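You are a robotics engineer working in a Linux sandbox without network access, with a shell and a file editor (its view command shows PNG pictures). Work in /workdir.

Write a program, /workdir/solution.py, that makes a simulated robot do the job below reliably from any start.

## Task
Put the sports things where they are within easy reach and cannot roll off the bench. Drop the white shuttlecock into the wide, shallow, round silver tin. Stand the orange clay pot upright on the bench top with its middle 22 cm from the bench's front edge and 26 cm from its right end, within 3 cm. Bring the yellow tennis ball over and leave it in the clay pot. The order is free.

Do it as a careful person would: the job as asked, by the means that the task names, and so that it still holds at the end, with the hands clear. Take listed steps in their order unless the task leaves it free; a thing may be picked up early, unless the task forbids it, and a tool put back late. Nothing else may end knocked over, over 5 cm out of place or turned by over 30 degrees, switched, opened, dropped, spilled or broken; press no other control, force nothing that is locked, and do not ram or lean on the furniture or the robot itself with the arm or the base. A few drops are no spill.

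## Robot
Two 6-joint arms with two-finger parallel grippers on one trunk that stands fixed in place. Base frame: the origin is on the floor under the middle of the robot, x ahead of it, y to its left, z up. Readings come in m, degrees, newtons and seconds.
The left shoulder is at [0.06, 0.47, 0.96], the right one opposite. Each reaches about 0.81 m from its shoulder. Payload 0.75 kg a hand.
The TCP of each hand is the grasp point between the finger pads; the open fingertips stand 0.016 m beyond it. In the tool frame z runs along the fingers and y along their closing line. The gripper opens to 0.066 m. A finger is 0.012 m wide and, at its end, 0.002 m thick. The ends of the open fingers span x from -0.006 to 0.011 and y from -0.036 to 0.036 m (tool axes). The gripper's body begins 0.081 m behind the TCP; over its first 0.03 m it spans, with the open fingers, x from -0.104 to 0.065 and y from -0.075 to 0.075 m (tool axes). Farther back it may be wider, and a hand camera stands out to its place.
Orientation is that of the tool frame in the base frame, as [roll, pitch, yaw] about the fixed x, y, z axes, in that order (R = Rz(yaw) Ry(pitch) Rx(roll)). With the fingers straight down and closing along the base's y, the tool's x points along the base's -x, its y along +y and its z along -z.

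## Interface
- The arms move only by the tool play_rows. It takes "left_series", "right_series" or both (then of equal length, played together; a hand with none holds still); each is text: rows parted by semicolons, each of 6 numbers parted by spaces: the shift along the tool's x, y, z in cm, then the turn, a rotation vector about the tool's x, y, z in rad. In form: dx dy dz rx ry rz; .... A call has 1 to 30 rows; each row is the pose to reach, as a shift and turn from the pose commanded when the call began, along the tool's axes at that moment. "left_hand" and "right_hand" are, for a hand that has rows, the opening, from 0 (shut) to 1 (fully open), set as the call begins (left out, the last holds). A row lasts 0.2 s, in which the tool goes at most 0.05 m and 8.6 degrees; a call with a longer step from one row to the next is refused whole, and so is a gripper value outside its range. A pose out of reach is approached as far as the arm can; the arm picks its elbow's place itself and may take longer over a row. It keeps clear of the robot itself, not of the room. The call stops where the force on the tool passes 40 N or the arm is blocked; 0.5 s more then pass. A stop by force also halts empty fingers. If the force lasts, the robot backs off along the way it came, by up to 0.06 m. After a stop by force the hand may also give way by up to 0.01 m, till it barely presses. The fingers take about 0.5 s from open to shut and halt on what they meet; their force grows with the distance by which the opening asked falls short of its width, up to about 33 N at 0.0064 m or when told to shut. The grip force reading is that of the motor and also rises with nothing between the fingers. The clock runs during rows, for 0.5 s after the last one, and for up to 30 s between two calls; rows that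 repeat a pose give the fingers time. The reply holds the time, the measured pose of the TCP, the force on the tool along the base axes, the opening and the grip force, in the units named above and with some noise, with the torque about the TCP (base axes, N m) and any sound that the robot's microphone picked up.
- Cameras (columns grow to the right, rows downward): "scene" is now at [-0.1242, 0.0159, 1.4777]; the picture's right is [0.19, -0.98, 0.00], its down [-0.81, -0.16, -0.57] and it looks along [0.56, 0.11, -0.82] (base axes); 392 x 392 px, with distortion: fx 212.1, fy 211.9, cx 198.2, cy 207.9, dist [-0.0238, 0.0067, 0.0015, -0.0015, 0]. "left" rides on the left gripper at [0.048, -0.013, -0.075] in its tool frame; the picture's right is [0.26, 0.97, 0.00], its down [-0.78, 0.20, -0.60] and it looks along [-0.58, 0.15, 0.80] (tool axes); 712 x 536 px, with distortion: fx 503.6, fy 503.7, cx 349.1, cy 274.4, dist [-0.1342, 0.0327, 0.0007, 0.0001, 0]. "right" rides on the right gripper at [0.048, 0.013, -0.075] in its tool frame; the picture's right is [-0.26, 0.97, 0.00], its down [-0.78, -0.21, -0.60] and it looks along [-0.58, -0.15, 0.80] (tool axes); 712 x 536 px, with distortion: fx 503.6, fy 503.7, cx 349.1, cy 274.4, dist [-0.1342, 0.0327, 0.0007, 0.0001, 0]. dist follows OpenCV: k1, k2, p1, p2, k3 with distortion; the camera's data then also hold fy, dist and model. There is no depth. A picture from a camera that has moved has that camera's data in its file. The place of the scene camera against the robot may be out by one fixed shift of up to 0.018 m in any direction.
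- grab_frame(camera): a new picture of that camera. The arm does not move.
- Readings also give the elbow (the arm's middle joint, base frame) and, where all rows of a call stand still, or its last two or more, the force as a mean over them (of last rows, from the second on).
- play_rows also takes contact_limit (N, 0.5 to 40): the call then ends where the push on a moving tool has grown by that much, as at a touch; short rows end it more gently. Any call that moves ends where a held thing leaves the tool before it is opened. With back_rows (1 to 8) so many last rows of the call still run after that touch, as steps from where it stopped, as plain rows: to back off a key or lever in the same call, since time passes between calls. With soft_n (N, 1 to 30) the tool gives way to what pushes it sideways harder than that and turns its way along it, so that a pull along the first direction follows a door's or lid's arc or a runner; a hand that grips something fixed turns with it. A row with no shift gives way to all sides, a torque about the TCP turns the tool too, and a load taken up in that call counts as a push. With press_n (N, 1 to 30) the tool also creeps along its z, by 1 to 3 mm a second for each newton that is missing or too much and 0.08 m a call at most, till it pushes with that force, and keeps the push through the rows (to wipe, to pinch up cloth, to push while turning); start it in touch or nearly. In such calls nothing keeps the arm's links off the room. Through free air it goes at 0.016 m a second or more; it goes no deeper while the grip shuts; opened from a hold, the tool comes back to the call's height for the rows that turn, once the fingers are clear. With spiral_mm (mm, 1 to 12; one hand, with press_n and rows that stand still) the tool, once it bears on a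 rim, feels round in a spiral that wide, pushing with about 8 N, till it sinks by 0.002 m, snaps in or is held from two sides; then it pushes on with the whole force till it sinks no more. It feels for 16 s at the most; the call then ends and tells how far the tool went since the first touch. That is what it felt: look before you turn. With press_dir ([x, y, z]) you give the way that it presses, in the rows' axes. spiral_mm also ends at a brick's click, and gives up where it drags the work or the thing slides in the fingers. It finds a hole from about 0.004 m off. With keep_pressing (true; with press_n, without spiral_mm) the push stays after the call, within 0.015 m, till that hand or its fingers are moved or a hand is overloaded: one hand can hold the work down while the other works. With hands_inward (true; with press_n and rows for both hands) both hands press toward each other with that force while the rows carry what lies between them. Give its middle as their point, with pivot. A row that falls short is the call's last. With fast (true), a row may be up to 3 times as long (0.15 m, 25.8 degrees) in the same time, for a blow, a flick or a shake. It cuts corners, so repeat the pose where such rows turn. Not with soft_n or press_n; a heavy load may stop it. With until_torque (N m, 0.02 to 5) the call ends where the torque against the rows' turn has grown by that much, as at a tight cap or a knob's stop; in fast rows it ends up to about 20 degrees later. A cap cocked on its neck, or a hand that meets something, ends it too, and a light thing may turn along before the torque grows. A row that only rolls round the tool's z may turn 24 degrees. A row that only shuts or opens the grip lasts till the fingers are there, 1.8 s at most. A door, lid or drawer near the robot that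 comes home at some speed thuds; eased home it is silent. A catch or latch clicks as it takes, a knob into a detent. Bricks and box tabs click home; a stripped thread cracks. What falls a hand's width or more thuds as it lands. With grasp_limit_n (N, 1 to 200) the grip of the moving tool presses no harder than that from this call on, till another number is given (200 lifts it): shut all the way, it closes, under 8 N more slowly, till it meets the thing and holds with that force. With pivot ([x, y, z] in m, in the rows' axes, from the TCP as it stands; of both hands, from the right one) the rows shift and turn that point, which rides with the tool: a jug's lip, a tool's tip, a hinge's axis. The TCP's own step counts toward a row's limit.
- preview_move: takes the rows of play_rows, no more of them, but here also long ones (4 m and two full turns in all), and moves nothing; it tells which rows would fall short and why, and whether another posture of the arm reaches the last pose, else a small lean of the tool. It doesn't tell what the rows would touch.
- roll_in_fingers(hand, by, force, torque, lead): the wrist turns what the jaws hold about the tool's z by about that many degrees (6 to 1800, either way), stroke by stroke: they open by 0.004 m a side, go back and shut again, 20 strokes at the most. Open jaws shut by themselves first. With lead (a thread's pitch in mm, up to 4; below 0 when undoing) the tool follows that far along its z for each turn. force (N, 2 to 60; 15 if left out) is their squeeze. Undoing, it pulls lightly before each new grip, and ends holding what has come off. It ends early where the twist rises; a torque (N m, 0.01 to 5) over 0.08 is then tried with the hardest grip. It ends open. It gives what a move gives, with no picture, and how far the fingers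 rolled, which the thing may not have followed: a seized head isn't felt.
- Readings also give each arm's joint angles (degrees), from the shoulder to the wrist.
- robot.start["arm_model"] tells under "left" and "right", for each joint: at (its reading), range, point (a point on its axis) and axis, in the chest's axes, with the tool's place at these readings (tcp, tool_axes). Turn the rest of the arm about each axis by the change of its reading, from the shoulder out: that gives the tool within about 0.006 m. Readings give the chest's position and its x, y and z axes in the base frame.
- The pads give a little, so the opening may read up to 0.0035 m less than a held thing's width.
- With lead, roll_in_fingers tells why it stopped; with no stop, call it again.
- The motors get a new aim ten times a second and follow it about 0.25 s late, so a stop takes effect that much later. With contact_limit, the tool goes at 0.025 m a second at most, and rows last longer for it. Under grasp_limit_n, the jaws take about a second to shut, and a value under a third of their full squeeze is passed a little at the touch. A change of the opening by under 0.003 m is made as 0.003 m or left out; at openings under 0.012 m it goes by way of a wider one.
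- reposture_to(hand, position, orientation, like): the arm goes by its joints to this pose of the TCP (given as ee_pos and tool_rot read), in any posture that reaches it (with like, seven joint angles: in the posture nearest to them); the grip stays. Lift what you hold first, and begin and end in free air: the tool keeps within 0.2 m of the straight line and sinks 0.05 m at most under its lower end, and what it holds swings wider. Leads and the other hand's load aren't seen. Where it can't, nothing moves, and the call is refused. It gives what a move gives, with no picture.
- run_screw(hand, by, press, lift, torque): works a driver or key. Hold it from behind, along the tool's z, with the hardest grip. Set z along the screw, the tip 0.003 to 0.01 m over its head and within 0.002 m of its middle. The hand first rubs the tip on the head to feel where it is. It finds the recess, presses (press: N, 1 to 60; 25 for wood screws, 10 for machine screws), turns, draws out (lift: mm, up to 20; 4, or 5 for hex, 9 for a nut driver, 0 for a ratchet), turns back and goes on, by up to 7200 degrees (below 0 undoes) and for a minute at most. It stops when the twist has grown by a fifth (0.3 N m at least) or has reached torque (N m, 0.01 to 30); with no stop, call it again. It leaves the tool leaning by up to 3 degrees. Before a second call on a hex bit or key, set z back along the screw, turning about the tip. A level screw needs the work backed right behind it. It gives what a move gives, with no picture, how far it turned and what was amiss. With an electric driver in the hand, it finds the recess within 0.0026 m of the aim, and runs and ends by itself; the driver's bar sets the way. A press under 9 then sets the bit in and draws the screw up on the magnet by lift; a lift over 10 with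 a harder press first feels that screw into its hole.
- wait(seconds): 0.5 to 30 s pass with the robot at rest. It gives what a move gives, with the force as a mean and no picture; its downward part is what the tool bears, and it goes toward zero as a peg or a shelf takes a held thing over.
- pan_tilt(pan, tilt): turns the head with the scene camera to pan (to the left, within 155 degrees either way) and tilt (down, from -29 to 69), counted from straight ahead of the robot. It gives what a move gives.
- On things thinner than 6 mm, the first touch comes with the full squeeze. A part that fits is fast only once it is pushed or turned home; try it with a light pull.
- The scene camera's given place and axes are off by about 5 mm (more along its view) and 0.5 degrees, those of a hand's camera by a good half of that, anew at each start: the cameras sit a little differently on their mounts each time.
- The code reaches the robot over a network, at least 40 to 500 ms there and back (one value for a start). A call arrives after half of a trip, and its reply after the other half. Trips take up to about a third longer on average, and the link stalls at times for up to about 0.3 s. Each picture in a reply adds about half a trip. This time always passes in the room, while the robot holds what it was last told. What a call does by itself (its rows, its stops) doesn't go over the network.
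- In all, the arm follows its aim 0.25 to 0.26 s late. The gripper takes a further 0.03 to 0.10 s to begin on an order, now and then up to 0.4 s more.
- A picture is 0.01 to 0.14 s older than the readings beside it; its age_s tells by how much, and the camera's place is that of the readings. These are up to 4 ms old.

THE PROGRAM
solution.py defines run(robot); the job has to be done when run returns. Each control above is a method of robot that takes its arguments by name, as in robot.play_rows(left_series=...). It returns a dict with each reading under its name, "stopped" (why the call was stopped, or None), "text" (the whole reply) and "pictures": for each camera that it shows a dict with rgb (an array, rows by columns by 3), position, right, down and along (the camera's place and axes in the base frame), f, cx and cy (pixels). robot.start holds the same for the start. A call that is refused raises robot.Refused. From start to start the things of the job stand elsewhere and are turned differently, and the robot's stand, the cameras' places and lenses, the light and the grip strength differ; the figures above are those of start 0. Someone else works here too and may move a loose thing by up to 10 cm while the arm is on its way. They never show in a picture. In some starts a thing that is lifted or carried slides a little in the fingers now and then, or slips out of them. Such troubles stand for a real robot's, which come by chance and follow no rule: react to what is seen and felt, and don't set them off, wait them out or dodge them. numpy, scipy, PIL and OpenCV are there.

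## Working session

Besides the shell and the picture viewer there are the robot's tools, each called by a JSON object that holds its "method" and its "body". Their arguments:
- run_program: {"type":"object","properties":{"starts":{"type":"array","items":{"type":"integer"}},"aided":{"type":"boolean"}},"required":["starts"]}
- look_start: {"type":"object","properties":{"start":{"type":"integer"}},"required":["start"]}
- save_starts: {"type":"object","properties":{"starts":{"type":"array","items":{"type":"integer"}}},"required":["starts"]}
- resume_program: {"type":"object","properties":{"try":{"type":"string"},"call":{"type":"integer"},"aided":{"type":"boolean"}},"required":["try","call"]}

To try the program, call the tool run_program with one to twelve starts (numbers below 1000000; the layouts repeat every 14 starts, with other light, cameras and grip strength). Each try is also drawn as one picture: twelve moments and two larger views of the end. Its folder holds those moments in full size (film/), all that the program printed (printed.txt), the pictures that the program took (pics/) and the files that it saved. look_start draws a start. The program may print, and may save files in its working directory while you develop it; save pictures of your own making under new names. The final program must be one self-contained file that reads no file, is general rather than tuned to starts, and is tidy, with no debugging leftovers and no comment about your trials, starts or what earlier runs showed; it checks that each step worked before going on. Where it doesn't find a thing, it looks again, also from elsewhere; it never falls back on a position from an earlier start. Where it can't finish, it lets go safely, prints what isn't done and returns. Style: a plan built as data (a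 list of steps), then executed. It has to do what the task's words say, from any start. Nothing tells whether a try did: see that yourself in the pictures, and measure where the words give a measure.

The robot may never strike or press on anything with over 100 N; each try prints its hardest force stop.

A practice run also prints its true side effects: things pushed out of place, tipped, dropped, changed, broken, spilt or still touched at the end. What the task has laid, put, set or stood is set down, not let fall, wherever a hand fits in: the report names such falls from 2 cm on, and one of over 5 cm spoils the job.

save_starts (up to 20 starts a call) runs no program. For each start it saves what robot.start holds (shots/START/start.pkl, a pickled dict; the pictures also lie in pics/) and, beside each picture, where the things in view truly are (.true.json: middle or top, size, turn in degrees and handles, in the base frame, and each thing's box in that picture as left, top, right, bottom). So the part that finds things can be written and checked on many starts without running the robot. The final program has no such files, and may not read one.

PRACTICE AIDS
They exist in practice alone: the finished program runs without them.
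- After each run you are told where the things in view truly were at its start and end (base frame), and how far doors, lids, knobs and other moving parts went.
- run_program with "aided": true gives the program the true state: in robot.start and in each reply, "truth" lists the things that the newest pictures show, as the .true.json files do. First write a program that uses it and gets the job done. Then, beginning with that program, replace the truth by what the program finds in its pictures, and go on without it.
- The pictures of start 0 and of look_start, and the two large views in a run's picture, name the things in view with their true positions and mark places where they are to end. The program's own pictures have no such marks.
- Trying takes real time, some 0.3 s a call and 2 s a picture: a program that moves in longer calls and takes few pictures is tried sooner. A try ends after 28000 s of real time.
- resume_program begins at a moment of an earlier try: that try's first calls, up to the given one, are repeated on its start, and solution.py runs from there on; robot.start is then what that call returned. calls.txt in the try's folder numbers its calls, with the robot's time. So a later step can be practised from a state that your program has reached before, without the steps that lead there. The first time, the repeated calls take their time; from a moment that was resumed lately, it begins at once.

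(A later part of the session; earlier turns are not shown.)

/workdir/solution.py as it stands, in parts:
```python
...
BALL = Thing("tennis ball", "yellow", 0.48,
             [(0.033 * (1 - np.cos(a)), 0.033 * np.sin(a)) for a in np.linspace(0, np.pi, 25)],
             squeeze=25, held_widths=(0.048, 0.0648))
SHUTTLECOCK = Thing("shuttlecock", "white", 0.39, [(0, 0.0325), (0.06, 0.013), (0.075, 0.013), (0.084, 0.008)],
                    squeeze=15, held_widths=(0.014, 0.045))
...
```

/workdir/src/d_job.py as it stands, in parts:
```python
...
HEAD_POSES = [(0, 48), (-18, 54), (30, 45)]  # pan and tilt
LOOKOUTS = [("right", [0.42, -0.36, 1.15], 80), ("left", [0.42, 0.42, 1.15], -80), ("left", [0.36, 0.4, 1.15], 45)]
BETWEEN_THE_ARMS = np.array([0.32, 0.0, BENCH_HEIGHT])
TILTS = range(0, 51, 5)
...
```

{"method": "run_program", "body": {"starts": [7000,7001,7002,7003,7004,7005,7006,7007,7008,7009,7010,7011], "aided": true}}

```text
start 7000: the program ran to its end; ended at 59 s after 19 calls; force stops 0; side effects: none; picture: runs/033_start7000/film.png
truly, at the start (base frame, m): shuttlecock middle [0.287, 0.352, 0.902], turned -88.0 degrees; chain bath tin middle [0.461, 0.232, 0.89], turned -81.0 degrees; clay pot middle [0.567, -0.125, 0.907], turned -60.0 degrees; parts bench top top [0.43, 0.4, 0.86], turned -90.0 degrees; tennis ball middle [0.374, 0.1, 0.893], turned 85.0 degrees; oil measuring jug middle [0.54, 0.062, 0.925], turned -90.0 degrees; angles drawer middle [0.416, 0.03, 0.723], slid to 0.0 (shut 0.0, open 0.408)
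truly, at the end (base frame, m): shuttlecock middle [0.287, 0.352, 0.902], turned -88.0 degrees; chain bath tin middle [0.461, 0.232, 0.89], turned -81.0 degrees; clay pot middle [0.567, -0.125, 0.907], turned -60.0 degrees; parts bench top top [0.43, 0.4, 0.86], turned -90.0 degrees; tennis ball middle [0.374, 0.1, 0.893], turned 85.0 degrees; wax tin middle [0.29, 0.54, 0.873], turned -90.0 degrees; wax pad middle [0.288, 0.675, 0.874]; empty soda can middle [0.31, 0.75, 0.921], turned -90.0 degrees; drill press chuck guard middle [0.395, -0.757, 1.208], turned to 0.0 degrees (shut 0.0, open 100.0); shop rag middle [0.47, 0.401, 0.861], its own corners [[0.339, 0.435, 0.861], [0.34, 0.433, 0.863], [0.575, 0.48, 0.863], [0.575, 0.482, 0.861]], 52% lying open; drill press chuck middle [0.46, -0.75, 1.135], turned to 0.0 degrees (shut 0.0, open 360.0)
truly, parts that move: angles drawer slides from 0 (shut) to 408 (open) mm: 0 at the start, 0 to 0 on the way, 0 at the end; M10 x 50 drawer slides from 0 (shut) to 115 (open) mm: 0 at the start, 0 to 0 on the way, 0 at the end; M12 x 50 drawer slides from 0 (shut) to 115 (open) mm: 0 at the start, 0 to 0 on the way, 0 at the end; M8 x 50 drawer slides from 0 (shut) to 115 (open) mm: 0 at the start, 0 to 0 on the way, 0 at the end; M6 x 50 drawer slides from 0 (shut) to 115 (open) mm: 0 at the start, 0 to 0 on the way, 0 at the end; M10 x 40 drawer slides from 0 (shut) to 115 (open) mm: 0 at the start, 0 to 0 on the way, 0 at the end; M12 x 40 drawer slides from 0 (shut) to 115 (open) mm: 0 at the start, 0 to 0 on the way, 0 at the end; M8 x 40 drawer slides from 0 (shut) to 115 (open) mm: 0 at the start, 0 to 0 on the way, 0 at the end
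{'tin': array([48., 24.]), 'clay pot': array([ 59., -11.]), 'jug': array([56.,  7.]), 'shuttlecock': array([30., 36.]), 'tennis ball': array([39., 11.])}
LOOK right [0.42, -0.36, 1.15] 80 tin  5.0 | clay  3.3 | jug   -  | shut   -  | tenn 11.1
LOOK left [0.42, 0.42, 1.15] -80 tin  2.8 | clay   -  | jug   -  | shut   -  | tenn  3.0
LOOK right [0.27, -0.3, 1.15] 65 tin  4.7 | clay  3.4 | jug  4.0 | shut   -  | tenn  5.1
LOOK left [0.27, 0.38, 1.15] -65 tin  3.5 | clay  5.5 | jug   -  | shut  2.2 | tenn  3.0
LOOK right [0.3, -0.25, 1.15] -10 tin   -  | clay   -  | jug   -  | shut   -  | tenn   -

start 7001: the program ran to its end; ended at 51 s after 19 calls; force stops 0; side effects: none; picture: runs/033_start7001/film.png
truly, at the start (base frame, m): shuttlecock middle [0.303, 0.165, 0.902], turned -111.0 degrees; chain bath tin middle [0.523, 0.162, 0.89], turned 124.0 degrees; clay pot middle [0.56, -0.148, 0.907], turned 0.0 degrees; parts bench top top [0.43, 0.35, 0.86], turned -90.0 degrees; tennis ball middle [0.303, -0.002, 0.893], turned -6.0 degrees; oil measuring jug middle [0.523, -0.02, 0.925], turned -90.0 degrees; shop rag middle [0.47, 0.351, 0.861], its own corners [[0.339, 0.385, 0.861], [0.34, 0.383, 0.863], [0.575, 0.43, 0.863], [0.575, 0.432, 0.861]], 52% lying open; wax tin middle [0.29, 0.49, 0.873], turned -90.0 degrees
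truly, at the end (base frame, m): shuttlecock middle [0.303, 0.165, 0.902], turned -111.0 degrees; chain bath tin middle [0.523, 0.162, 0.89], turned 124.0 degrees; clay pot middle [0.56, -0.148, 0.907], turned 0.0 degrees; parts bench top top [0.43, 0.35, 0.86], turned -90.0 degrees; tennis ball middle [0.303, -0.002, 0.893], turned -6.0 degrees; empty soda can middle [0.31, 0.7, 0.921], turned -90.0 degrees; wax tin middle [0.29, 0.49, 0.873], turned -90.0 degrees; wax pad middle [0.288, 0.625, 0.874]; shop rag middle [0.47, 0.351, 0.861], its own corners [[0.339, 0.385, 0.861], [0.34, 0.383, 0.863], [0.575, 0.43, 0.863], [0.575, 0.432, 0.861]], 52% lying open
truly, parts that move: M10 x 50 drawer slides from 0 (shut) to 115 (open) mm: 0 at the start, 0 to 0 on the way, 0 at the end; M12 x 50 drawer slides from 0 (shut) to 115 (open) mm: 0 at the start, 0 to 0 on the way, 0 at the end; M8 x 50 drawer slides from 0 (shut) to 115 (open) mm: 0 at the start, 0 to 0 on the way, 0 at the end; M6 x 50 drawer slides from 0 (shut) to 115 (open) mm: 0 at the start, 0 to 0 on the way, 0 at the end; M10 x 40 drawer slides from 0 (shut) to 115 (open) mm: 0 at the start, 0 to 0 on the way, 0 at the end; M12 x 40 drawer slides from 0 (shut) to 115 (open) mm: 0 at the start, 0 to 0 on the way, 0 at the end; M8 x 40 drawer slides from 0 (shut) to 115 (open) mm: 0 at the start, 0 to 0 on the way, 0 at the end; M6 x 40 drawer slides from 0 (shut) to 115 (open) mm: 0 at the start, 0 to 0 on the way, 0 at the end
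{'tin': array([53., 16.]), 'clay pot': array([ 57., -16.]), 'jug': array([54., -3.]), 'shuttlecock': array([31., 16.]), 'tennis ball': array([31., -1.])}
LOOK right [0.42, -0.36, 1.15] 80 tin   -  | clay  2.3 | jug  2.3 | shut   -  | tenn   - 
LOOK left [0.42, 0.42, 1.15] -80 tin  2.0 | clay   -  | jug   -  | shut   -  | tenn   - 
LOOK right [0.27, -0.3, 1.15] 65 tin  3.0 | clay  2.2 | jug  2.7 | shut   -  | tenn  1.1
LOOK left [0.27, 0.38, 1.15] -65 tin  2.2 | clay   -  | jug   -  | shut  1.8 | tenn   - 
LOOK right [0.3, -0.25, 1.15] -10 tin   -  | clay   -  | jug   -  | shut   -  | tenn   -

start 7002: the program ran to its end; ended at 53 s after 19 calls; force stops 0; side effects: none; picture: runs/033_start7002/film.png
truly, at the start (base frame, m): shuttlecock middle [0.421, 0.158, 0.902], turned -71.0 degrees; chain bath tin middle [0.549, 0.13, 0.89], turned 88.0 degrees; clay pot middle [0.553, -0.257, 0.907], turned 172.0 degrees; parts bench top top [0.43, 0.3, 0.86], turned -90.0 degrees; tennis ball middle [0.341, 0.056, 0.893], turned -94.0 degrees; oil measuring jug middle [0.54, -0.049, 0.925], turned -90.0 degrees; shop rag middle [0.47, 0.301, 0.861], its own corners [[0.339, 0.335, 0.861], [0.34, 0.333, 0.863], [0.575, 0.38, 0.863], [0.575, 0.382, 0.861]], 52% lying open; angles drawer middle [0.416, -0.07, 0.723], slid to 0.0 (shut 0.0, open 0.408)
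truly, at the end (base frame, m): shuttlecock middle [0.421, 0.158, 0.902], turned -71.0 degrees; chain bath tin middle [0.549, 0.13, 0.89], turned 88.0 degrees; clay pot middle [0.553, -0.257, 0.907], turned 172.0 degrees; parts bench top top [0.43, 0.3, 0.86], turned -90.0 degrees; tennis ball middle [0.341, 0.056, 0.893], turned -94.0 degrees; empty soda can middle [0.31, 0.65, 0.921], turned -90.0 degrees; wax pad middle [0.288, 0.575, 0.874]; wax tin middle [0.29, 0.44, 0.873], turned -90.0 degrees; empty soda can middle [0.31, 0.75, 0.921], turned -90.0 degrees
truly, parts that move: angles drawer slides from 0 (shut) to 408 (open) mm: 0 at the start, 0 to 0 on the way, 0 at the end; M10 x 50 drawer slides from 0 (shut) to 115 (open) mm: 0 at the start, 0 to 0 on the way, 0 at the end; M8 x 50 drawer slides from 0 (shut) to 115 (open) mm: 0 at the start, 0 to 0 on the way, 0 at the end; M12 x 50 drawer slides from 0 (shut) to 115 (open) mm: 0 at the start, 0 to 0 on the way, 0 at the end; M6 x 50 drawer slides from 0 (shut) to 115 (open) mm: 0 at the start, 0 to 0 on the way, 0 at the end; M10 x 40 drawer slides from 0 (shut) to 115 (open) mm: 0 at the start, 0 to 0 on the way, 0 at the end; M8 x 40 drawer slides from 0 (shut) to 115 (open) mm: 0 at the start, 0 to 0 on the way, 0 at the end; M12 x 40 drawer slides from 0 (shut) to 115 (open) mm: 0 at the start, 0 to 0 on the way, 0 at the end
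{'tin': array([56., 13.]), 'clay pot': array([ 56., -26.]), 'jug': array([55., -5.]), 'shuttlecock': array([43., 15.]), 'tennis ball': array([35.,  5.])}
LOOK right [0.42, -0.36, 1.15] 80 tin  0.4 | clay  0.9 | jug  0.6 | shut  0.9 | tenn  1.8
LOOK left [0.42, 0.42, 1.15] -80 tin  1.6 | clay   -  | jug   -  | shut   -  | tenn   - 
LOOK right [0.27, -0.3, 1.15] 65 tin  0.3 | clay   -  | jug  1.0 | shut  1.3 | tenn  1.4
LOOK left [0.27, 0.38, 1.15] -65 tin  1.8 | clay   -  | jug   -  | shut  2.8 | tenn  1.9
LOOK right [0.3, -0.25, 1.15] -10 tin   -  | clay  2.2 | jug   -  | shut   -  | tenn   -

start 7003: the program ran to its end; ended at 54 s after 19 calls; force stops 0; side effects: none; picture: runs/033_start7003/film.png
truly, at the start (base frame, m): shuttlecock middle [0.317, 0.15, 0.902], turned 18.0 degrees; chain bath tin middle [0.537, 0.112, 0.89], turned -119.0 degrees; clay pot middle [0.491, -0.316, 0.907], turned -93.0 degrees; parts bench top top [0.43, 0.3, 0.86], turned -90.0 degrees; tennis ball middle [0.374, 0.007, 0.893], turned 20.0 degrees; wax tin middle [0.29, 0.44, 0.873], turned -90.0 degrees; empty soda can middle [0.31, 0.65, 0.921], turned -90.0 degrees; wax pad middle [0.288, 0.575, 0.874]; shop rag middle [0.47, 0.301, 0.861], its own corners [[0.339, 0.335, 0.861], [0.34, 0.333, 0.863], [0.575, 0.38, 0.863], [0.575, 0.382, 0.861]], 52% lying open; steel mending plate middle [0.6, 0.5, 0.863], turned -90.0 degrees; oil measuring jug middle [0.54, -0.042, 0.925], turned -90.0 degrees; parts scale tare button middle [0.444, 0.725, 0.879], slid to -0.0 (shut 0.0, open 0.002); M12 washer drawer middle [0.77, 0.497, 1.151], slid to 0.0 (shut 0.0, open 0.115); 26 mm bearing drawer middle [0.77, 0.497, 1.083], slid to 0.0 (shut 0.0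, open 0.115); M14 washer drawer middle [0.77, 0.403, 1.151], slid to 0.0 (shut 0.0, open 0.115); 28 mm bearing drawer middle [0.77, 0.403, 1.083], slid to 0.0 (shut 0.0, open 0.115)
truly, at the end (base frame, m): shuttlecock middle [0.317, 0.15, 0.902], turned 18.0 degrees; chain bath tin middle [0.537, 0.112, 0.89], turned -119.0 degrees; clay pot middle [0.491, -0.316, 0.907], turned -93.0 degrees; parts bench top top [0.43, 0.3, 0.86], turned -90.0 degrees; tennis ball middle [0.374, 0.007, 0.893], turned 20.0 degrees; empty soda can middle [0.31, 0.65, 0.921], turned -90.0 degrees; wax pad middle [0.288, 0.575, 0.874]; wax tin middle [0.29, 0.44, 0.873], turned -90.0 degrees; empty soda can middle [0.31, 0.75, 0.921], turned -90.0 degrees; shop rag middle [0.47, 0.301, 0.861], its own corners [[0.339, 0.335, 0.861], [0.34, 0.333, 0.863], [0.575, 0.38, 0.863], [0.575, 0.382, 0.861]], 52% lying open
truly, parts that move: parts scale tare button slides from 0 (shut) to 2 (open) mm: -0 at the start, -0 to -0 on the way, -0 at the end; M12 washer drawer slides from 0 (shut) to 115 (open) mm: 0 at the start, 0 to 0 on the way, 0 at the end; 26 mm bearing drawer slides from 0 (shut) to 115 (open) mm: 0 at the start, 0 to 0 on the way, 0 at the end; M14 washer drawer slides from 0 (shut) to 115 (open) mm: 0 at the start, 0 to 0 on the way, 0 at the end; 28 mm bearing drawer slides from 0 (shut) to 115 (open) mm: 0 at the start, 0 to 0 on the way, 0 at the end; angles drawer slides from 0 (shut) to 408 (open) mm: 0 at the start, 0 to 0 on the way, 0 at the end; M10 x 50 drawer slides from 0 (shut) to 115 (open) mm: 0 at the start, 0 to 0 on the way, 0 at the end; M12 x 50 drawer slides from 0 (shut) to 115 (open) mm: 0 at the start, 0 to 0 on the way, 0 at the end
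{'tin': array([54., 11.]), 'clay pot': array([ 50., -32.]), 'jug': array([55., -4.]), 'shuttlecock': array([32., 15.]), 'tennis ball': array([38.,  1.])}
LOOK right [0.42, -0.36, 1.15] 80 tin  1.1 | clay  1.7 | jug   -  | shut  1.2 | tenn  1.4
LOOK left [0.42, 0.42, 1.15] -80 tin  2.1 | clay  5.4 | jug   -  | shut   -  | tenn   - 
LOOK right [0.27, -0.3, 1.15] 65 tin  2.1 | clay  4.4 | jug   -  | shut   -  | tenn  2.9
LOOK left [0.27, 0.38, 1.15] -65 tin  1.0 | clay  4.1 | jug   -  | shut  1.7 | tenn   - 
LOOK right [0.3, -0.25, 1.15] -10 tin   -  | clay  2.5 | jug   -  | shut   -  | tenn   -

start 7004: the program ran to its end; ended at 58 s after 19 calls; force stops 0; side effects: none; picture: runs/033_start7004/film.png
truly, at the start (base frame, m): shuttlecock middle [0.377, 0.187, 0.902], turned 55.0 degrees; chain bath tin middle [0.519, 0.241, 0.89], turned 175.0 degrees; clay pot middle [0.533, -0.141, 0.907], turned -77.0 degrees; parts bench top top [0.43, 0.4, 0.86], turned -90.0 degrees; tennis ball middle [0.348, 0.079, 0.893], turned 89.0 degrees; oil measuring jug middle [0.57, 0.03, 0.925], turned -90.0 degrees; shop rag middle [0.47, 0.401, 0.861], its own corners [[0.339, 0.435, 0.861], [0.34, 0.433, 0.863], [0.575, 0.48, 0.863], [0.575, 0.482, 0.861]], 52% lying open; angles drawer middle [0.416, 0.03, 0.723], slid to 0.0 (shut 0.0, open 0.408)
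truly, at the end (base frame, m): shuttlecock middle [0.377, 0.187, 0.902], turned 55.0 degrees; chain bath tin middle [0.519, 0.241, 0.89], turned 175.0 degrees; clay pot middle [0.533, -0.141, 0.907], turned -77.0 degrees; parts bench top top [0.43, 0.4, 0.86], turned -90.0 degrees; tennis ball middle [0.348, 0.079, 0.893], turned 89.0 degrees; wax tin middle [0.29, 0.54, 0.873], turned -90.0 degrees; wax pad middle [0.288, 0.675, 0.874]; empty soda can middle [0.31, 0.75, 0.921], turned -90.0 degrees; empty soda can middle [0.31, 0.85, 0.921], turned -90.0 degrees; drill press chuck guard middle [0.395, -0.757, 1.208], turned to 0.0 degrees (shut 0.0, open 100.0); shop rag middle [0.47, 0.401, 0.861], its own corners [[0.339, 0.435, 0.861], [0.34, 0.433, 0.863], [0.575, 0.48, 0.863], [0.575, 0.482, 0.861]], 52% lying open; drill press chuck middle [0.46, -0.75, 1.135], turned to 0.0 degrees (shut 0.0, open 360.0)
truly, parts that move: angles drawer slides from 0 (shut) to 408 (open) mm: 0 at the start, 0 to 0 on the way, 0 at the end; drill press chuck guard turns from 0 (shut) to 100 (open) degrees: 0 at the start, 0 to 0 on the way, 0 at the end; drill press chuck turns from 0 (shut) to 360 (open) degrees: 0 at the start, 0 to 0 on the way, 0 at the end; drill press quill slides from 0 (shut) to 80 (open) mm: -0 at the start, -0 to -0 on the way, -0 at the end; M10 x 50 drawer slides from 0 (shut) to 115 (open) mm: 0 at the start, 0 to 0 on the way, 0 at the end; M12 x 50 drawer slides from 0 (shut) to 115 (open) mm: 0 at the start, 0 to 0 on the way, 0 at the end; M8 x 50 drawer slides from 0 (shut) to 115 (open) mm: 0 at the start, 0 to 0 on the way, 0 at the end; M6 x 50 drawer slides from 0 (shut) to 115 (open) mm: 0 at the start, 0 to 0 on the way, 0 at the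 end
{'tin': array([51., 24.]), 'clay pot': array([ 53., -14.]), 'jug': array([58.,  3.]), 'shuttlecock': array([37., 19.]), 'tennis ball': array([34.,  8.])}
LOOK right [0.42, -0.36, 1.15] 80 tin   -  | clay  0.8 | jug   -  | shut  1.7 | tenn   - 
LOOK left [0.42, 0.42, 1.15] -80 tin  1.8 | clay  4.6 | jug   -  | shut   -  | tenn  3.9
LOOK right [0.27, -0.3, 1.15] 65 tin   -  | clay  1.0 | jug  3.8 | shut  3.5 | tenn  1.0
LOOK left [0.27, 0.38, 1.15] -65 tin  1.4 | clay  4.6 | jug   -  | shut  2.1 | tenn  2.7
LOOK right [0.3, -0.25, 1.15] -10 tin   -  | clay   -  | jug   -  | shut   -  | tenn   -

start 7005: the program ran to its end; ended at 57 s after 19 calls; force stops 0; side effects: none; picture: runs/033_start7005/film.png
truly, at the start (base frame, m): shuttlecock middle [0.385, 0.114, 0.902], turned 49.0 degrees; chain bath tin middle [0.52, 0.127, 0.89], turned -90.0 degrees; clay pot middle [0.599, -0.262, 0.907], turned -78.0 degrees; parts bench top top [0.43, 0.3, 0.86], turned -90.0 degrees; tennis ball middle [0.39, 0.002, 0.893], turned -24.0 degrees; wax tin middle [0.29, 0.44, 0.873], turned -90.0 degrees; empty soda can middle [0.31, 0.65, 0.921], turned -90.0 degrees; wax pad middle [0.288, 0.575, 0.874]; shop rag middle [0.47, 0.301, 0.861], its own corners [[0.339, 0.335, 0.861], [0.34, 0.333, 0.863], [0.575, 0.38, 0.863], [0.575, 0.382, 0.861]], 52% lying open; steel mending plate middle [0.6, 0.5, 0.863], turned -90.0 degrees; oil measuring jug middle [0.54, -0.033, 0.925], turned -90.0 degrees; parts scale tare button middle [0.444, 0.725, 0.879], slid to -0.0 (shut 0.0, open 0.002); M12 washer drawer middle [0.77, 0.498, 1.151], slid to 0.0 (shut 0.0, open 0.115); 26 mm bearing drawer middle [0.77, 0.498, 1.083], slid to 0.0 (shut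 0.0, open 0.115); M14 washer drawer middle [0.77, 0.404, 1.151], slid to 0.0 (shut 0.0, open 0.115); 28 mm bearing drawer middle [0.77, 0.404, 1.083], slid to 0.0 (shut 0.0, open 0.115)
truly, at the end (base frame, m): shuttlecock middle [0.385, 0.114, 0.902], turned 49.0 degrees; chain bath tin middle [0.52, 0.127, 0.89], turned -90.0 degrees; clay pot middle [0.599, -0.262, 0.907], turned -78.0 degrees; parts bench top top [0.43, 0.3, 0.86], turned -90.0 degrees; tennis ball middle [0.39, 0.002, 0.893], turned -24.0 degrees; empty soda can middle [0.31, 0.65, 0.921], turned -90.0 degrees; wax pad middle [0.288, 0.575, 0.874]; wax tin middle [0.29, 0.44, 0.873], turned -90.0 degrees; empty soda can middle [0.31, 0.75, 0.921], turned -90.0 degrees
truly, parts that move: parts scale tare button slides from 0 (shut) to 2 (open) mm: -0 at the start, -0 to -0 on the way, -0 at the end; M12 washer drawer slides from 0 (shut) to 115 (open) mm: 0 at the start, 0 to 0 on the way, 0 at the end; 26 mm bearing drawer slides from 0 (shut) to 115 (open) mm: 0 at the start, 0 to 0 on the way, 0 at the end; M14 washer drawer slides from 0 (shut) to 115 (open) mm: 0 at the start, 0 to 0 on the way, 0 at the end; 28 mm bearing drawer slides from 0 (shut) to 115 (open) mm: 0 at the start, 0 to 0 on the way, 0 at the end; angles drawer slides from 0 (shut) to 408 (open) mm: 0 at the start, 0 to 0 on the way, 0 at the end; M10 x 50 drawer slides from 0 (shut) to 115 (open) mm: 0 at the start, 0 to 0 on the way, 0 at the end; M8 x 50 drawer slides from 0 (shut) to 115 (open) mm: 0 at the start, 0 to 0 on the way, 0 at the end
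{'tin': array([52., 14.]), 'clay pot': array([ 60., -25.]), 'jug': array([55., -2.]), 'shuttlecock': array([38., 12.]), 'tennis ball': array([39.,  1.])}
LOOK right [0.42, -0.36, 1.15] 80 tin  4.3 | clay  1.2 | jug   -  | shut  3.7 | tenn  2.9
LOOK left [0.42, 0.42, 1.15] -80 tin  1.4 | clay   -  | jug   -  | shut   -  | tenn  0.9
LOOK right [0.27, -0.3, 1.15] 65 tin  3.9 | clay   -  | jug  3.5 | shut  4.0 | tenn  3.0
LOOK left [0.27, 0.38, 1.15] -65 tin  1.8 | clay   -  | jug   -  | shut   -  | tenn  1.6
LOOK right [0.3, -0.25, 1.15] -10 tin   -  | clay  1.8 | jug   -  | shut   -  | tenn   -

start 7006: the program ran to its end; ended at 51 s after 19 calls; force stops 0; side effects: none; picture: runs/033_start7006/film.png
truly, at the start (base frame, m): shuttlecock middle [0.32, 0.081, 0.902], turned 114.0 degrees; chain bath tin middle [0.547, 0.177, 0.89], turned -179.0 degrees; clay pot middle [0.459, -0.175, 0.907], turned -126.0 degrees; parts bench top top [0.43, 0.35, 0.86], turned -90.0 degrees; tennis ball middle [0.44, 0.029, 0.893], turned -85.0 degrees; oil measuring jug middle [0.54, 0.016, 0.925], turned -90.0 degrees; shop rag middle [0.47, 0.351, 0.861], its own corners [[0.339, 0.385, 0.861], [0.34, 0.383, 0.863], [0.575, 0.43, 0.863], [0.575, 0.432, 0.861]], 52% lying open
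truly, at the end (base frame, m): shuttlecock middle [0.32, 0.081, 0.902], turned 114.0 degrees; chain bath tin middle [0.547, 0.177, 0.89], turned -179.0 degrees; clay pot middle [0.459, -0.175, 0.907], turned -126.0 degrees; parts bench top top [0.43, 0.35, 0.86], turned -90.0 degrees; tennis ball middle [0.44, 0.029, 0.893], turned -85.0 degrees; empty soda can middle [0.31, 0.7, 0.921], turned -90.0 degrees; wax tin middle [0.29, 0.49, 0.873], turned -90.0 degrees; wax pad middle [0.288, 0.625, 0.874]; shop rag middle [0.47, 0.351, 0.861], its own corners [[0.339, 0.385, 0.861], [0.34, 0.383, 0.863], [0.575, 0.43, 0.863], [0.575, 0.432, 0.861]], 52% lying open
truly, parts that move: drill press chuck guard turns from 0 (shut) to 100 (open) degrees: 0 at the start, 0 to 0 on the way, 0 at the end; M10 x 50 drawer slides from 0 (shut) to 115 (open) mm: 0 at the start, 0 to 0 on the way, 0 at the end; M8 x 50 drawer slides from 0 (shut) to 115 (open) mm: 0 at the start, 0 to 0 on the way, 0 at the end; M12 x 50 drawer slides from 0 (shut) to 115 (open) mm: 0 at the start, 0 to 0 on the way, 0 at the end; M6 x 50 drawer slides from 0 (shut) to 115 (open) mm: 0 at the start, 0 to 0 on the way, 0 at the end; M10 x 40 drawer slides from 0 (shut) to 115 (open) mm: 0 at the start, 0 to 0 on the way, 0 at the end; M8 x 40 drawer slides from 0 (shut) to 115 (open) mm: 0 at the start, 0 to 0 on the way, 0 at the end; M12 x 40 drawer slides from 0 (shut) to 115 (open) mm: 0 at the start, 0 to 0 on the way, 0 at the end
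{'tin': array([55., 18.]), 'clay pot': array([ 46., -17.]), 'jug': array([55.,  2.]), 'shuttlecock': array([32.,  8.]), 'tennis ball': array([44.,  3.])}
LOOK right [0.42, -0.36, 1.15] 80 tin  0.9 | clay  1.2 | jug  0.4 | shut   -  | tenn  1.9
LOOK left [0.42, 0.42, 1.15] -80 tin  1.2 | clay  0.5 | jug   -  | shut   -  | tenn  0.8
LOOK right [0.27, -0.3, 1.15] 65 tin  1.2 | clay  1.0 | jug  0.4 | shut  1.8 | tenn  1.9
LOOK left [0.27, 0.38, 1.15] -65 tin  1.3 | clay  0.7 | jug   -  | shut  0.5 | tenn  1.1
LOOK right [0.3, -0.25, 1.15] -10 tin   -  | clay   -  | jug   -  | shut   -  | tenn   -

start 7007: the program ran to its end; ended at 58 s after 19 calls; force stops 0; side effects: none; picture: runs/033_start7007/film.png
truly, at the start (base frame, m): shuttlecock middle [0.34, 0.142, 0.902], turned -101.0 degrees; chain bath tin middle [0.505, 0.12, 0.89], turned 29.0 degrees; clay pot middle [0.519, -0.211, 0.907], turned -81.0 degrees; parts bench top top [0.43, 0.3, 0.86], turned -90.0 degrees; tennis ball middle [0.355, -0.022, 0.893], turned -1.0 degrees; oil measuring jug middle [0.54, -0.049, 0.925], turned -90.0 degrees; shop rag middle [0.47, 0.301, 0.861], its own corners [[0.339, 0.335, 0.861], [0.34, 0.333, 0.863], [0.575, 0.38, 0.863], [0.575, 0.382, 0.861]], 52% lying open; angles drawer middle [0.416, -0.07, 0.723], slid to 0.0 (shut 0.0, open 0.408); wax tin middle [0.29, 0.44, 0.873], turned -90.0 degrees
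truly, at the end (base frame, m): shuttlecock middle [0.34, 0.142, 0.902], turned -101.0 degrees; chain bath tin middle [0.505, 0.12, 0.89], turned 29.0 degrees; clay pot middle [0.519, -0.211, 0.907], turned -81.0 degrees; parts bench top top [0.43, 0.3, 0.86], turned -90.0 degrees; tennis ball middle [0.355, -0.022, 0.893], turned -1.0 degrees; empty soda can middle [0.31, 0.65, 0.921], turned -90.0 degrees; wax pad middle [0.288, 0.575, 0.874]; wax tin middle [0.29, 0.44, 0.873], turned -90.0 degrees; empty soda can middle [0.31, 0.75, 0.921], turned -90.0 degrees
truly, parts that move: angles drawer slides from 0 (shut) to 408 (open) mm: 0 at the start, 0 to 0 on the way, 0 at the end; M10 x 50 drawer slides from 0 (shut) to 115 (open) mm: 0 at the start, 0 to 0 on the way, 0 at the end; M8 x 50 drawer slides from 0 (shut) to 115 (open) mm: 0 at the start, 0 to 0 on the way, 0 at the end; M12 x 50 drawer slides from 0 (shut) to 115 (open) mm: 0 at the start, 0 to 0 on the way, 0 at the end; M6 x 50 drawer slides from 0 (shut) to 115 (open) mm: 0 at the start, 0 to 0 on the way, 0 at the end; M10 x 40 drawer slides from 0 (shut) to 115 (open) mm: 0 at the start, 0 to 0 on the way, 0 at the end; M8 x 40 drawer slides from 0 (shut) to 115 (open) mm: 0 at the start, 0 to 0 on the way, 0 at the end; M12 x 40 drawer slides from 0 (shut) to 115 (open) mm: 0 at the start, 0 to 0 on the way, 0 at the end
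{'tin': array([54., 13.]), 'clay pot': array([ 55., -21.]), 'jug': array([58., -5.]), 'shuttlecock': array([36., 15.]), 'tennis ball': array([38., -2.])}
LOOK right [0.42, -0.36, 1.15] 80 tin  4.4 | clay  3.9 | jug   -  | shut  3.4 | tenn  1.6
LOOK left [0.42, 0.42, 1.15] -80 tin  3.5 | clay   -  | jug   -  | shut   -  | tenn  0.5
LOOK right [0.27, -0.3, 1.15] 65 tin  4.5 | clay  3.6 | jug   -  | shut  3.8 | tenn  3.6
LOOK left [0.27, 0.38, 1.15] -65 tin  4.0 | clay   -  | jug   -  | shut  2.5 | tenn  3.8
LOOK right [0.3, -0.25, 1.15] -10 tin   -  | clay  4.4 | jug   -  | shut   -  | tenn   -

start 7008: the program ran to its end; ended at 56 s after 19 calls; force stops 0; side effects: none; picture: runs/033_start7008/film.png
truly, at the start (base frame, m): shuttlecock middle [0.26, 0.186, 0.902], turned 55.0 degrees; chain bath tin middle [0.543, 0.17, 0.89], turned 96.0 degrees; clay pot middle [0.46, -0.238, 0.907], turned 91.0 degrees; parts bench top top [0.43, 0.35, 0.86], turned -90.0 degrees; tennis ball middle [0.411, 0.147, 0.893], turned 85.0 degrees; oil measuring jug middle [0.519, -0.02, 0.925], turned -90.0 degrees; shop rag middle [0.47, 0.351, 0.861], its own corners [[0.339, 0.385, 0.861], [0.34, 0.383, 0.863], [0.575, 0.43, 0.863], [0.575, 0.432, 0.861]], 52% lying open
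truly, at the end (base frame, m): shuttlecock middle [0.26, 0.186, 0.902], turned 55.0 degrees; chain bath tin middle [0.543, 0.17, 0.89], turned 96.0 degrees; clay pot middle [0.46, -0.238, 0.907], turned 91.0 degrees; parts bench top top [0.43, 0.35, 0.86], turned -90.0 degrees; tennis ball middle [0.411, 0.147, 0.893], turned 85.0 degrees; empty soda can middle [0.31, 0.7, 0.921], turned -90.0 degrees; wax tin middle [0.29, 0.49, 0.873], turned -90.0 degrees; wax pad middle [0.288, 0.625, 0.874]; shop rag middle [0.47, 0.351, 0.861], its own corners [[0.339, 0.385, 0.861], [0.34, 0.383, 0.863], [0.575, 0.43, 0.863], [0.575, 0.432, 0.861]], 52% lying open
truly, parts that move: M10 x 50 drawer slides from 0 (shut) to 115 (open) mm: 0 at the start, 0 to 0 on the way, 0 at the end; M12 x 50 drawer slides from 0 (shut) to 115 (open) mm: 0 at the start, 0 to 0 on the way, 0 at the end; M8 x 50 drawer slides from 0 (shut) to 115 (open) mm: 0 at the start, 0 to 0 on the way, 0 at the end; M6 x 50 drawer slides from 0 (shut) to 115 (open) mm: 0 at the start, 0 to 0 on the way, 0 at the end; M10 x 40 drawer slides from 0 (shut) to 115 (open) mm: 0 at the start, 0 to 0 on the way, 0 at the end; M12 x 40 drawer slides from 0 (shut) to 115 (open) mm: 0 at the start, 0 to 0 on the way, 0 at the end; M8 x 40 drawer slides from 0 (shut) to 115 (open) mm: 0 at the start, 0 to 0 on the way, 0 at the end; M14 washer drawer slides from 0 (shut) to 115 (open) mm: 0 at the start, 0 to 0 on the way, 0 at the end
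{'tin': array([55., 18.]), 'clay pot': array([ 47., -24.]), 'jug': array([53., -1.]), 'shuttlecock': array([26., 20.]), 'tennis ball': array([42., 16.])}
LOOK right [0.42, -0.36, 1.15] 80 tin  4.8 | clay  2.1 | jug  4.0 | shut   -  | tenn  4.6
LOOK left [0.42, 0.42, 1.15] -80 tin  0.5 | clay   -  | jug   -  | shut   -  | tenn  0.8
LOOK right [0.27, -0.3, 1.15] 65 tin  4.1 | clay  2.3 | jug  4.0 | shut   -  | tenn  4.3
LOOK left [0.27, 0.38, 1.15] -65 tin  1.3 | clay   -  | jug   -  | shut   -  | tenn  1.1
LOOK right [0.3, -0.25, 1.15] -10 tin   -  | clay  2.1 | jug   -  | shut   -  | tenn   -

start 7009: the program ran to its end; ended at 55 s after 19 calls; force stops 0; side effects: none; picture: runs/033_start7009/film.png
truly, at the start (base frame, m): shuttlecock middle [0.417, 0.211, 0.902], turned 47.0 degrees; chain bath tin middle [0.555, 0.165, 0.89], turned -3.0 degrees; clay pot middle [0.615, -0.215, 0.907], turned -49.0 degrees; parts bench top top [0.43, 0.35, 0.86], turned -90.0 degrees; tennis ball middle [0.395, 0.102, 0.893], turned 1.0 degrees; oil measuring jug middle [0.54, 0.003, 0.925], turned -90.0 degrees; shop rag middle [0.47, 0.351, 0.861], its own corners [[0.339, 0.385, 0.861], [0.34, 0.383, 0.863], [0.575, 0.43, 0.863], [0.575, 0.432, 0.861]], 52% lying open; angles drawer middle [0.416, -0.02, 0.723], slid to 0.0 (shut 0.0, open 0.408)
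truly, at the end (base frame, m): shuttlecock middle [0.417, 0.211, 0.902], turned 47.0 degrees; chain bath tin middle [0.555, 0.165, 0.89], turned -3.0 degrees; clay pot middle [0.615, -0.215, 0.907], turned -49.0 degrees; parts bench top top [0.43, 0.35, 0.86], turned -90.0 degrees; tennis ball middle [0.395, 0.102, 0.893], turned 1.0 degrees; empty soda can middle [0.31, 0.7, 0.921], turned -90.0 degrees; wax tin middle [0.29, 0.49, 0.873], turned -90.0 degrees; wax pad middle [0.288, 0.625, 0.874]; shop rag middle [0.47, 0.351, 0.861], its own corners [[0.339, 0.385, 0.861], [0.34, 0.383, 0.863], [0.575, 0.43, 0.863], [0.575, 0.432, 0.861]], 52% lying open
truly, parts that move: angles drawer slides from 0 (shut) to 408 (open) mm: 0 at the start, 0 to 0 on the way, 0 at the end; drill press chuck guard turns from 0 (shut) to 100 (open) degrees: 0 at the start, 0 to 0 on the way, 0 at the end; M10 x 50 drawer slides from 0 (shut) to 115 (open) mm: 0 at the start, 0 to 0 on the way, 0 at the end; M8 x 50 drawer slides from 0 (shut) to 115 (open) mm: 0 at the start, 0 to 0 on the way, 0 at the end; M12 x 50 drawer slides from 0 (shut) to 115 (open) mm: 0 at the start, 0 to 0 on the way, 0 at the end; M6 x 50 drawer slides from 0 (shut) to 115 (open) mm: 0 at the start, 0 to 0 on the way, 0 at the end; M10 x 40 drawer slides from 0 (shut) to 115 (open) mm: 0 at the start, 0 to 0 on the way, 0 at the end; M8 x 40 drawer slides from 0 (shut) to 115 (open) mm: 0 at the start, 0 to 0 on the way, 0 at the end
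{'tin': array([56., 16.]), 'clay pot': array([ 62., -22.]), 'jug': array([55.,  0.]), 'shuttlecock': array([42., 21.]), 'tennis ball': array([40., 10.])}
LOOK right [0.42, -0.36, 1.15] 80 tin   -  | clay  0.7 | jug   -  | shut  2.3 | tenn  0.6
LOOK left [0.42, 0.42, 1.15] -80 tin  1.5 | clay   -  | jug   -  | shut   -  | tenn  1.3
LOOK right [0.27, -0.3, 1.15] 65 tin  3.9 | clay   -  | jug  1.1 | shut  1.0 | tenn  1.5
LOOK left [0.27, 0.38, 1.15] -65 tin  1.4 | clay   -  | jug   -  | shut  2.0 | tenn  1.7
LOOK right [0.3, -0.25, 1.15] -10 tin   -  | clay  1.9 | jug   -  | shut   -  | tenn   -

start 7010: the program ran to its end; ended at 57 s after 19 calls; force stops 0; side effects: none; picture: runs/033_start7010/film.png
truly, at the start (base frame, m): shuttlecock middle [0.296, 0.258, 0.902], turned -150.0 degrees; chain bath tin middle [0.549, 0.19, 0.89], turned -90.0 degrees; clay pot middle [0.618, -0.191, 0.907], turned 166.0 degrees; parts bench top top [0.43, 0.4, 0.86], turned -90.0 degrees; tennis ball middle [0.358, 0.117, 0.893], turned 141.0 degrees; oil measuring jug middle [0.569, 0.03, 0.925], turned -90.0 degrees; shop rag middle [0.47, 0.401, 0.861], its own corners [[0.339, 0.435, 0.861], [0.34, 0.433, 0.863], [0.575, 0.48, 0.863], [0.575, 0.482, 0.861]], 52% lying open
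truly, at the end (base frame, m): shuttlecock middle [0.296, 0.258, 0.902], turned -150.0 degrees; chain bath tin middle [0.549, 0.19, 0.89], turned -90.0 degrees; clay pot middle [0.618, -0.191, 0.907], turned 166.0 degrees; parts bench top top [0.43, 0.4, 0.86], turned -90.0 degrees; tennis ball middle [0.358, 0.117, 0.893], turned 141.0 degrees; wax tin middle [0.29, 0.54, 0.873], turned -90.0 degrees; wax pad middle [0.288, 0.675, 0.874]; empty soda can middle [0.31, 0.75, 0.921], turned -90.0 degrees; empty soda can middle [0.31, 0.85, 0.921], turned -90.0 degrees; drill press chuck guard middle [0.395, -0.757, 1.208], turned to 0.0 degrees (shut 0.0, open 100.0); shop rag middle [0.47, 0.401, 0.861], its own corners [[0.339, 0.435, 0.861], [0.34, 0.433, 0.863], [0.575, 0.48, 0.863], [0.575, 0.482, 0.861]], 52% lying open; drill press chuck middle [0.46, -0.75, 1.135], turned to 0.0 degrees (shut 0.0, open 360.0)
truly, parts that move: drill press chuck guard turns from 0 (shut) to 100 (open) degrees: 0 at the start, 0 to 0 on the way, 0 at the end; drill press chuck turns from 0 (shut) to 360 (open) degrees: 0 at the start, 0 to 0 on the way, 0 at the end; drill press quill slides from 0 (shut) to 80 (open) mm: -0 at the start, -0 to -0 on the way, -0 at the end; M10 x 50 drawer slides from 0 (shut) to 115 (open) mm: 0 at the start, 0 to 0 on the way, 0 at the end; M8 x 50 drawer slides from 0 (shut) to 115 (open) mm: 0 at the start, 0 to 0 on the way, 0 at the end; M12 x 50 drawer slides from 0 (shut) to 115 (open) mm: 0 at the start, 0 to 0 on the way, 0 at the end; M6 x 50 drawer slides from 0 (shut) to 115 (open) mm: 0 at the start, 0 to 0 on the way, 0 at the end; M16 washer drawer slides from 0 (shut) to 115 (open) mm: 0 at the start, 0 to 0 on the way, 0 at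 the end
{'tin': array([55., 18.]), 'clay pot': array([ 62., -21.]), 'jug': array([58.,  2.]), 'shuttlecock': array([29., 25.]), 'tennis ball': array([36., 11.])}
LOOK right [0.42, -0.36, 1.15] 80 tin  2.0 | clay  1.7 | jug  2.7 | shut  5.6 | tenn  1.3
LOOK left [0.42, 0.42, 1.15] -80 tin   -  | clay   -  | jug   -  | shut   -  | tenn   - 
LOOK right [0.27, -0.3, 1.15] 65 tin  1.8 | clay  1.8 | jug  3.1 | shut   -  | tenn  1.2
LOOK left [0.27, 0.38, 1.15] -65 tin  5.3 | clay  5.4 | jug   -  | shut   -  | tenn  3.8
LOOK right [0.3, -0.25, 1.15] -10 tin   -  | clay  2.6 | jug   -  | shut   -  | tenn   -

start 7011: the program ran to its end; ended at 51 s after 19 calls; force stops 0; side effects: none; picture: runs/033_start7011/film.png
truly, at the start (base frame, m): shuttlecock middle [0.393, 0.105, 0.902], turned 149.0 degrees; chain bath tin middle [0.52, 0.116, 0.89], turned -90.0 degrees; clay pot middle [0.617, -0.253, 0.907], turned -50.0 degrees; parts bench top top [0.43, 0.3, 0.86], turned -90.0 degrees; tennis ball middle [0.422, -0.007, 0.893], turned -91.0 degrees; oil measuring jug middle [0.54, -0.044, 0.925], turned -90.0 degrees; shop rag middle [0.47, 0.301, 0.861], its own corners [[0.339, 0.335, 0.861], [0.34, 0.333, 0.863], [0.575, 0.38, 0.863], [0.575, 0.382, 0.861]], 52% lying open; wax tin middle [0.29, 0.44, 0.873], turned -90.0 degrees; angles drawer middle [0.416, -0.07, 0.723], slid to 0.0 (shut 0.0, open 0.408)
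truly, at the end (base frame, m): shuttlecock middle [0.393, 0.105, 0.902], turned 149.0 degrees; chain bath tin middle [0.52, 0.116, 0.89], turned -90.0 degrees; clay pot middle [0.617, -0.253, 0.907], turned -50.0 degrees; parts bench top top [0.43, 0.3, 0.86], turned -90.0 degrees; tennis ball middle [0.422, -0.007, 0.893], turned -91.0 degrees; empty soda can middle [0.31, 0.65, 0.921], turned -90.0 degrees; wax pad middle [0.288, 0.575, 0.874]; wax tin middle [0.29, 0.44, 0.873], turned -90.0 degrees; empty soda can middle [0.31, 0.75, 0.921], turned -90.0 degrees
truly, parts that move: angles drawer slides from 0 (shut) to 408 (open) mm: 0 at the start, 0 to 0 on the way, 0 at the end; M10 x 50 drawer slides from 0 (shut) to 115 (open) mm: 0 at the start, 0 to 0 on the way, 0 at the end; M8 x 50 drawer slides from 0 (shut) to 115 (open) mm: 0 at the start, 0 to 0 on the way, 0 at the end; M12 x 50 drawer slides from 0 (shut) to 115 (open) mm: 0 at the start, 0 to 0 on the way, 0 at the end; M6 x 50 drawer slides from 0 (shut) to 115 (open) mm: 0 at the start, 0 to 0 on the way, 0 at the end; M10 x 40 drawer slides from 0 (shut) to 115 (open) mm: 0 at the start, 0 to 0 on the way, 0 at the end; M8 x 40 drawer slides from 0 (shut) to 115 (open) mm: 0 at the start, 0 to 0 on the way, 0 at the end; M12 x 40 drawer slides from 0 (shut) to 115 (open) mm: 0 at the start, 0 to 0 on the way, 0 at the end
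{'tin': array([52., 12.]), 'clay pot': array([ 63., -25.]), 'jug': array([55., -4.]), 'shuttlecock': array([39., 11.]), 'tennis ball': array([43., -0.])}
LOOK right [0.42, -0.36, 1.15] 80 tin  2.2 | clay   -  | jug  1.1 | shut  1.6 | tenn  1.8
LOOK left [0.42, 0.42, 1.15] -80 tin  1.8 | clay   -  | jug   -  | shut   -  | tenn  1.4
LOOK right [0.27, -0.3, 1.15] 65 tin  0.6 | clay   -  | jug  3.7 | shut  1.7 | tenn  1.6
LOOK left [0.27, 0.38, 1.15] -65 tin  2.2 | clay   -  | jug   -  | shut  1.6 | tenn  1.7
LOOK right [0.3, -0.25, 1.15] -10 tin   -  | clay  2.5 | jug   -  | shut   -  | tenn   -
```

```bash
cd /workdir && python3 - <<'EOF'
p='src/d_job.py'; s=open(p).read()
old='''LOOKOUTS = [("right", [0.42, -0.36, 1.15], 80), ("left", [0.42, 0.42, 1.15], -80), ("left", [0.36, 0.4, 1.15], 45)]
'''
new='''LOOKOUTS = [  # a hand, where it goes and which way it faces
    ("right", [0.42, -0.36, 1.15], 80), ("left", [0.27, 0.38, 1.15], -65), ("right", [0.27, -0.3, 1.15], 65),
    ("left", [0.42, 0.42, 1.15], -80), ("left", [0.36, 0.4, 1.15], 45),
]
'''
assert old in s
open(p,'w').write(s.replace(old,new))
EOF
cat > hooks/blind.py <<'EOF'

def _prelude(spy):
    """dev only: the head does not find the shuttlecock or the ball on the bench"""
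    global sight
    _s=sight
    def sight(view,thing,bench,slack=0.0,others=()):
        return None if not slack and thing in (SHUTTLECOCK,BALL) else _s(view,thing,bench,slack,others)
EOF
./build.sh && cat hooks/blind.py >> solution.py && python3 -m py_compile solution.py && rm -rf __pycache__
```

```text
(no output)
```

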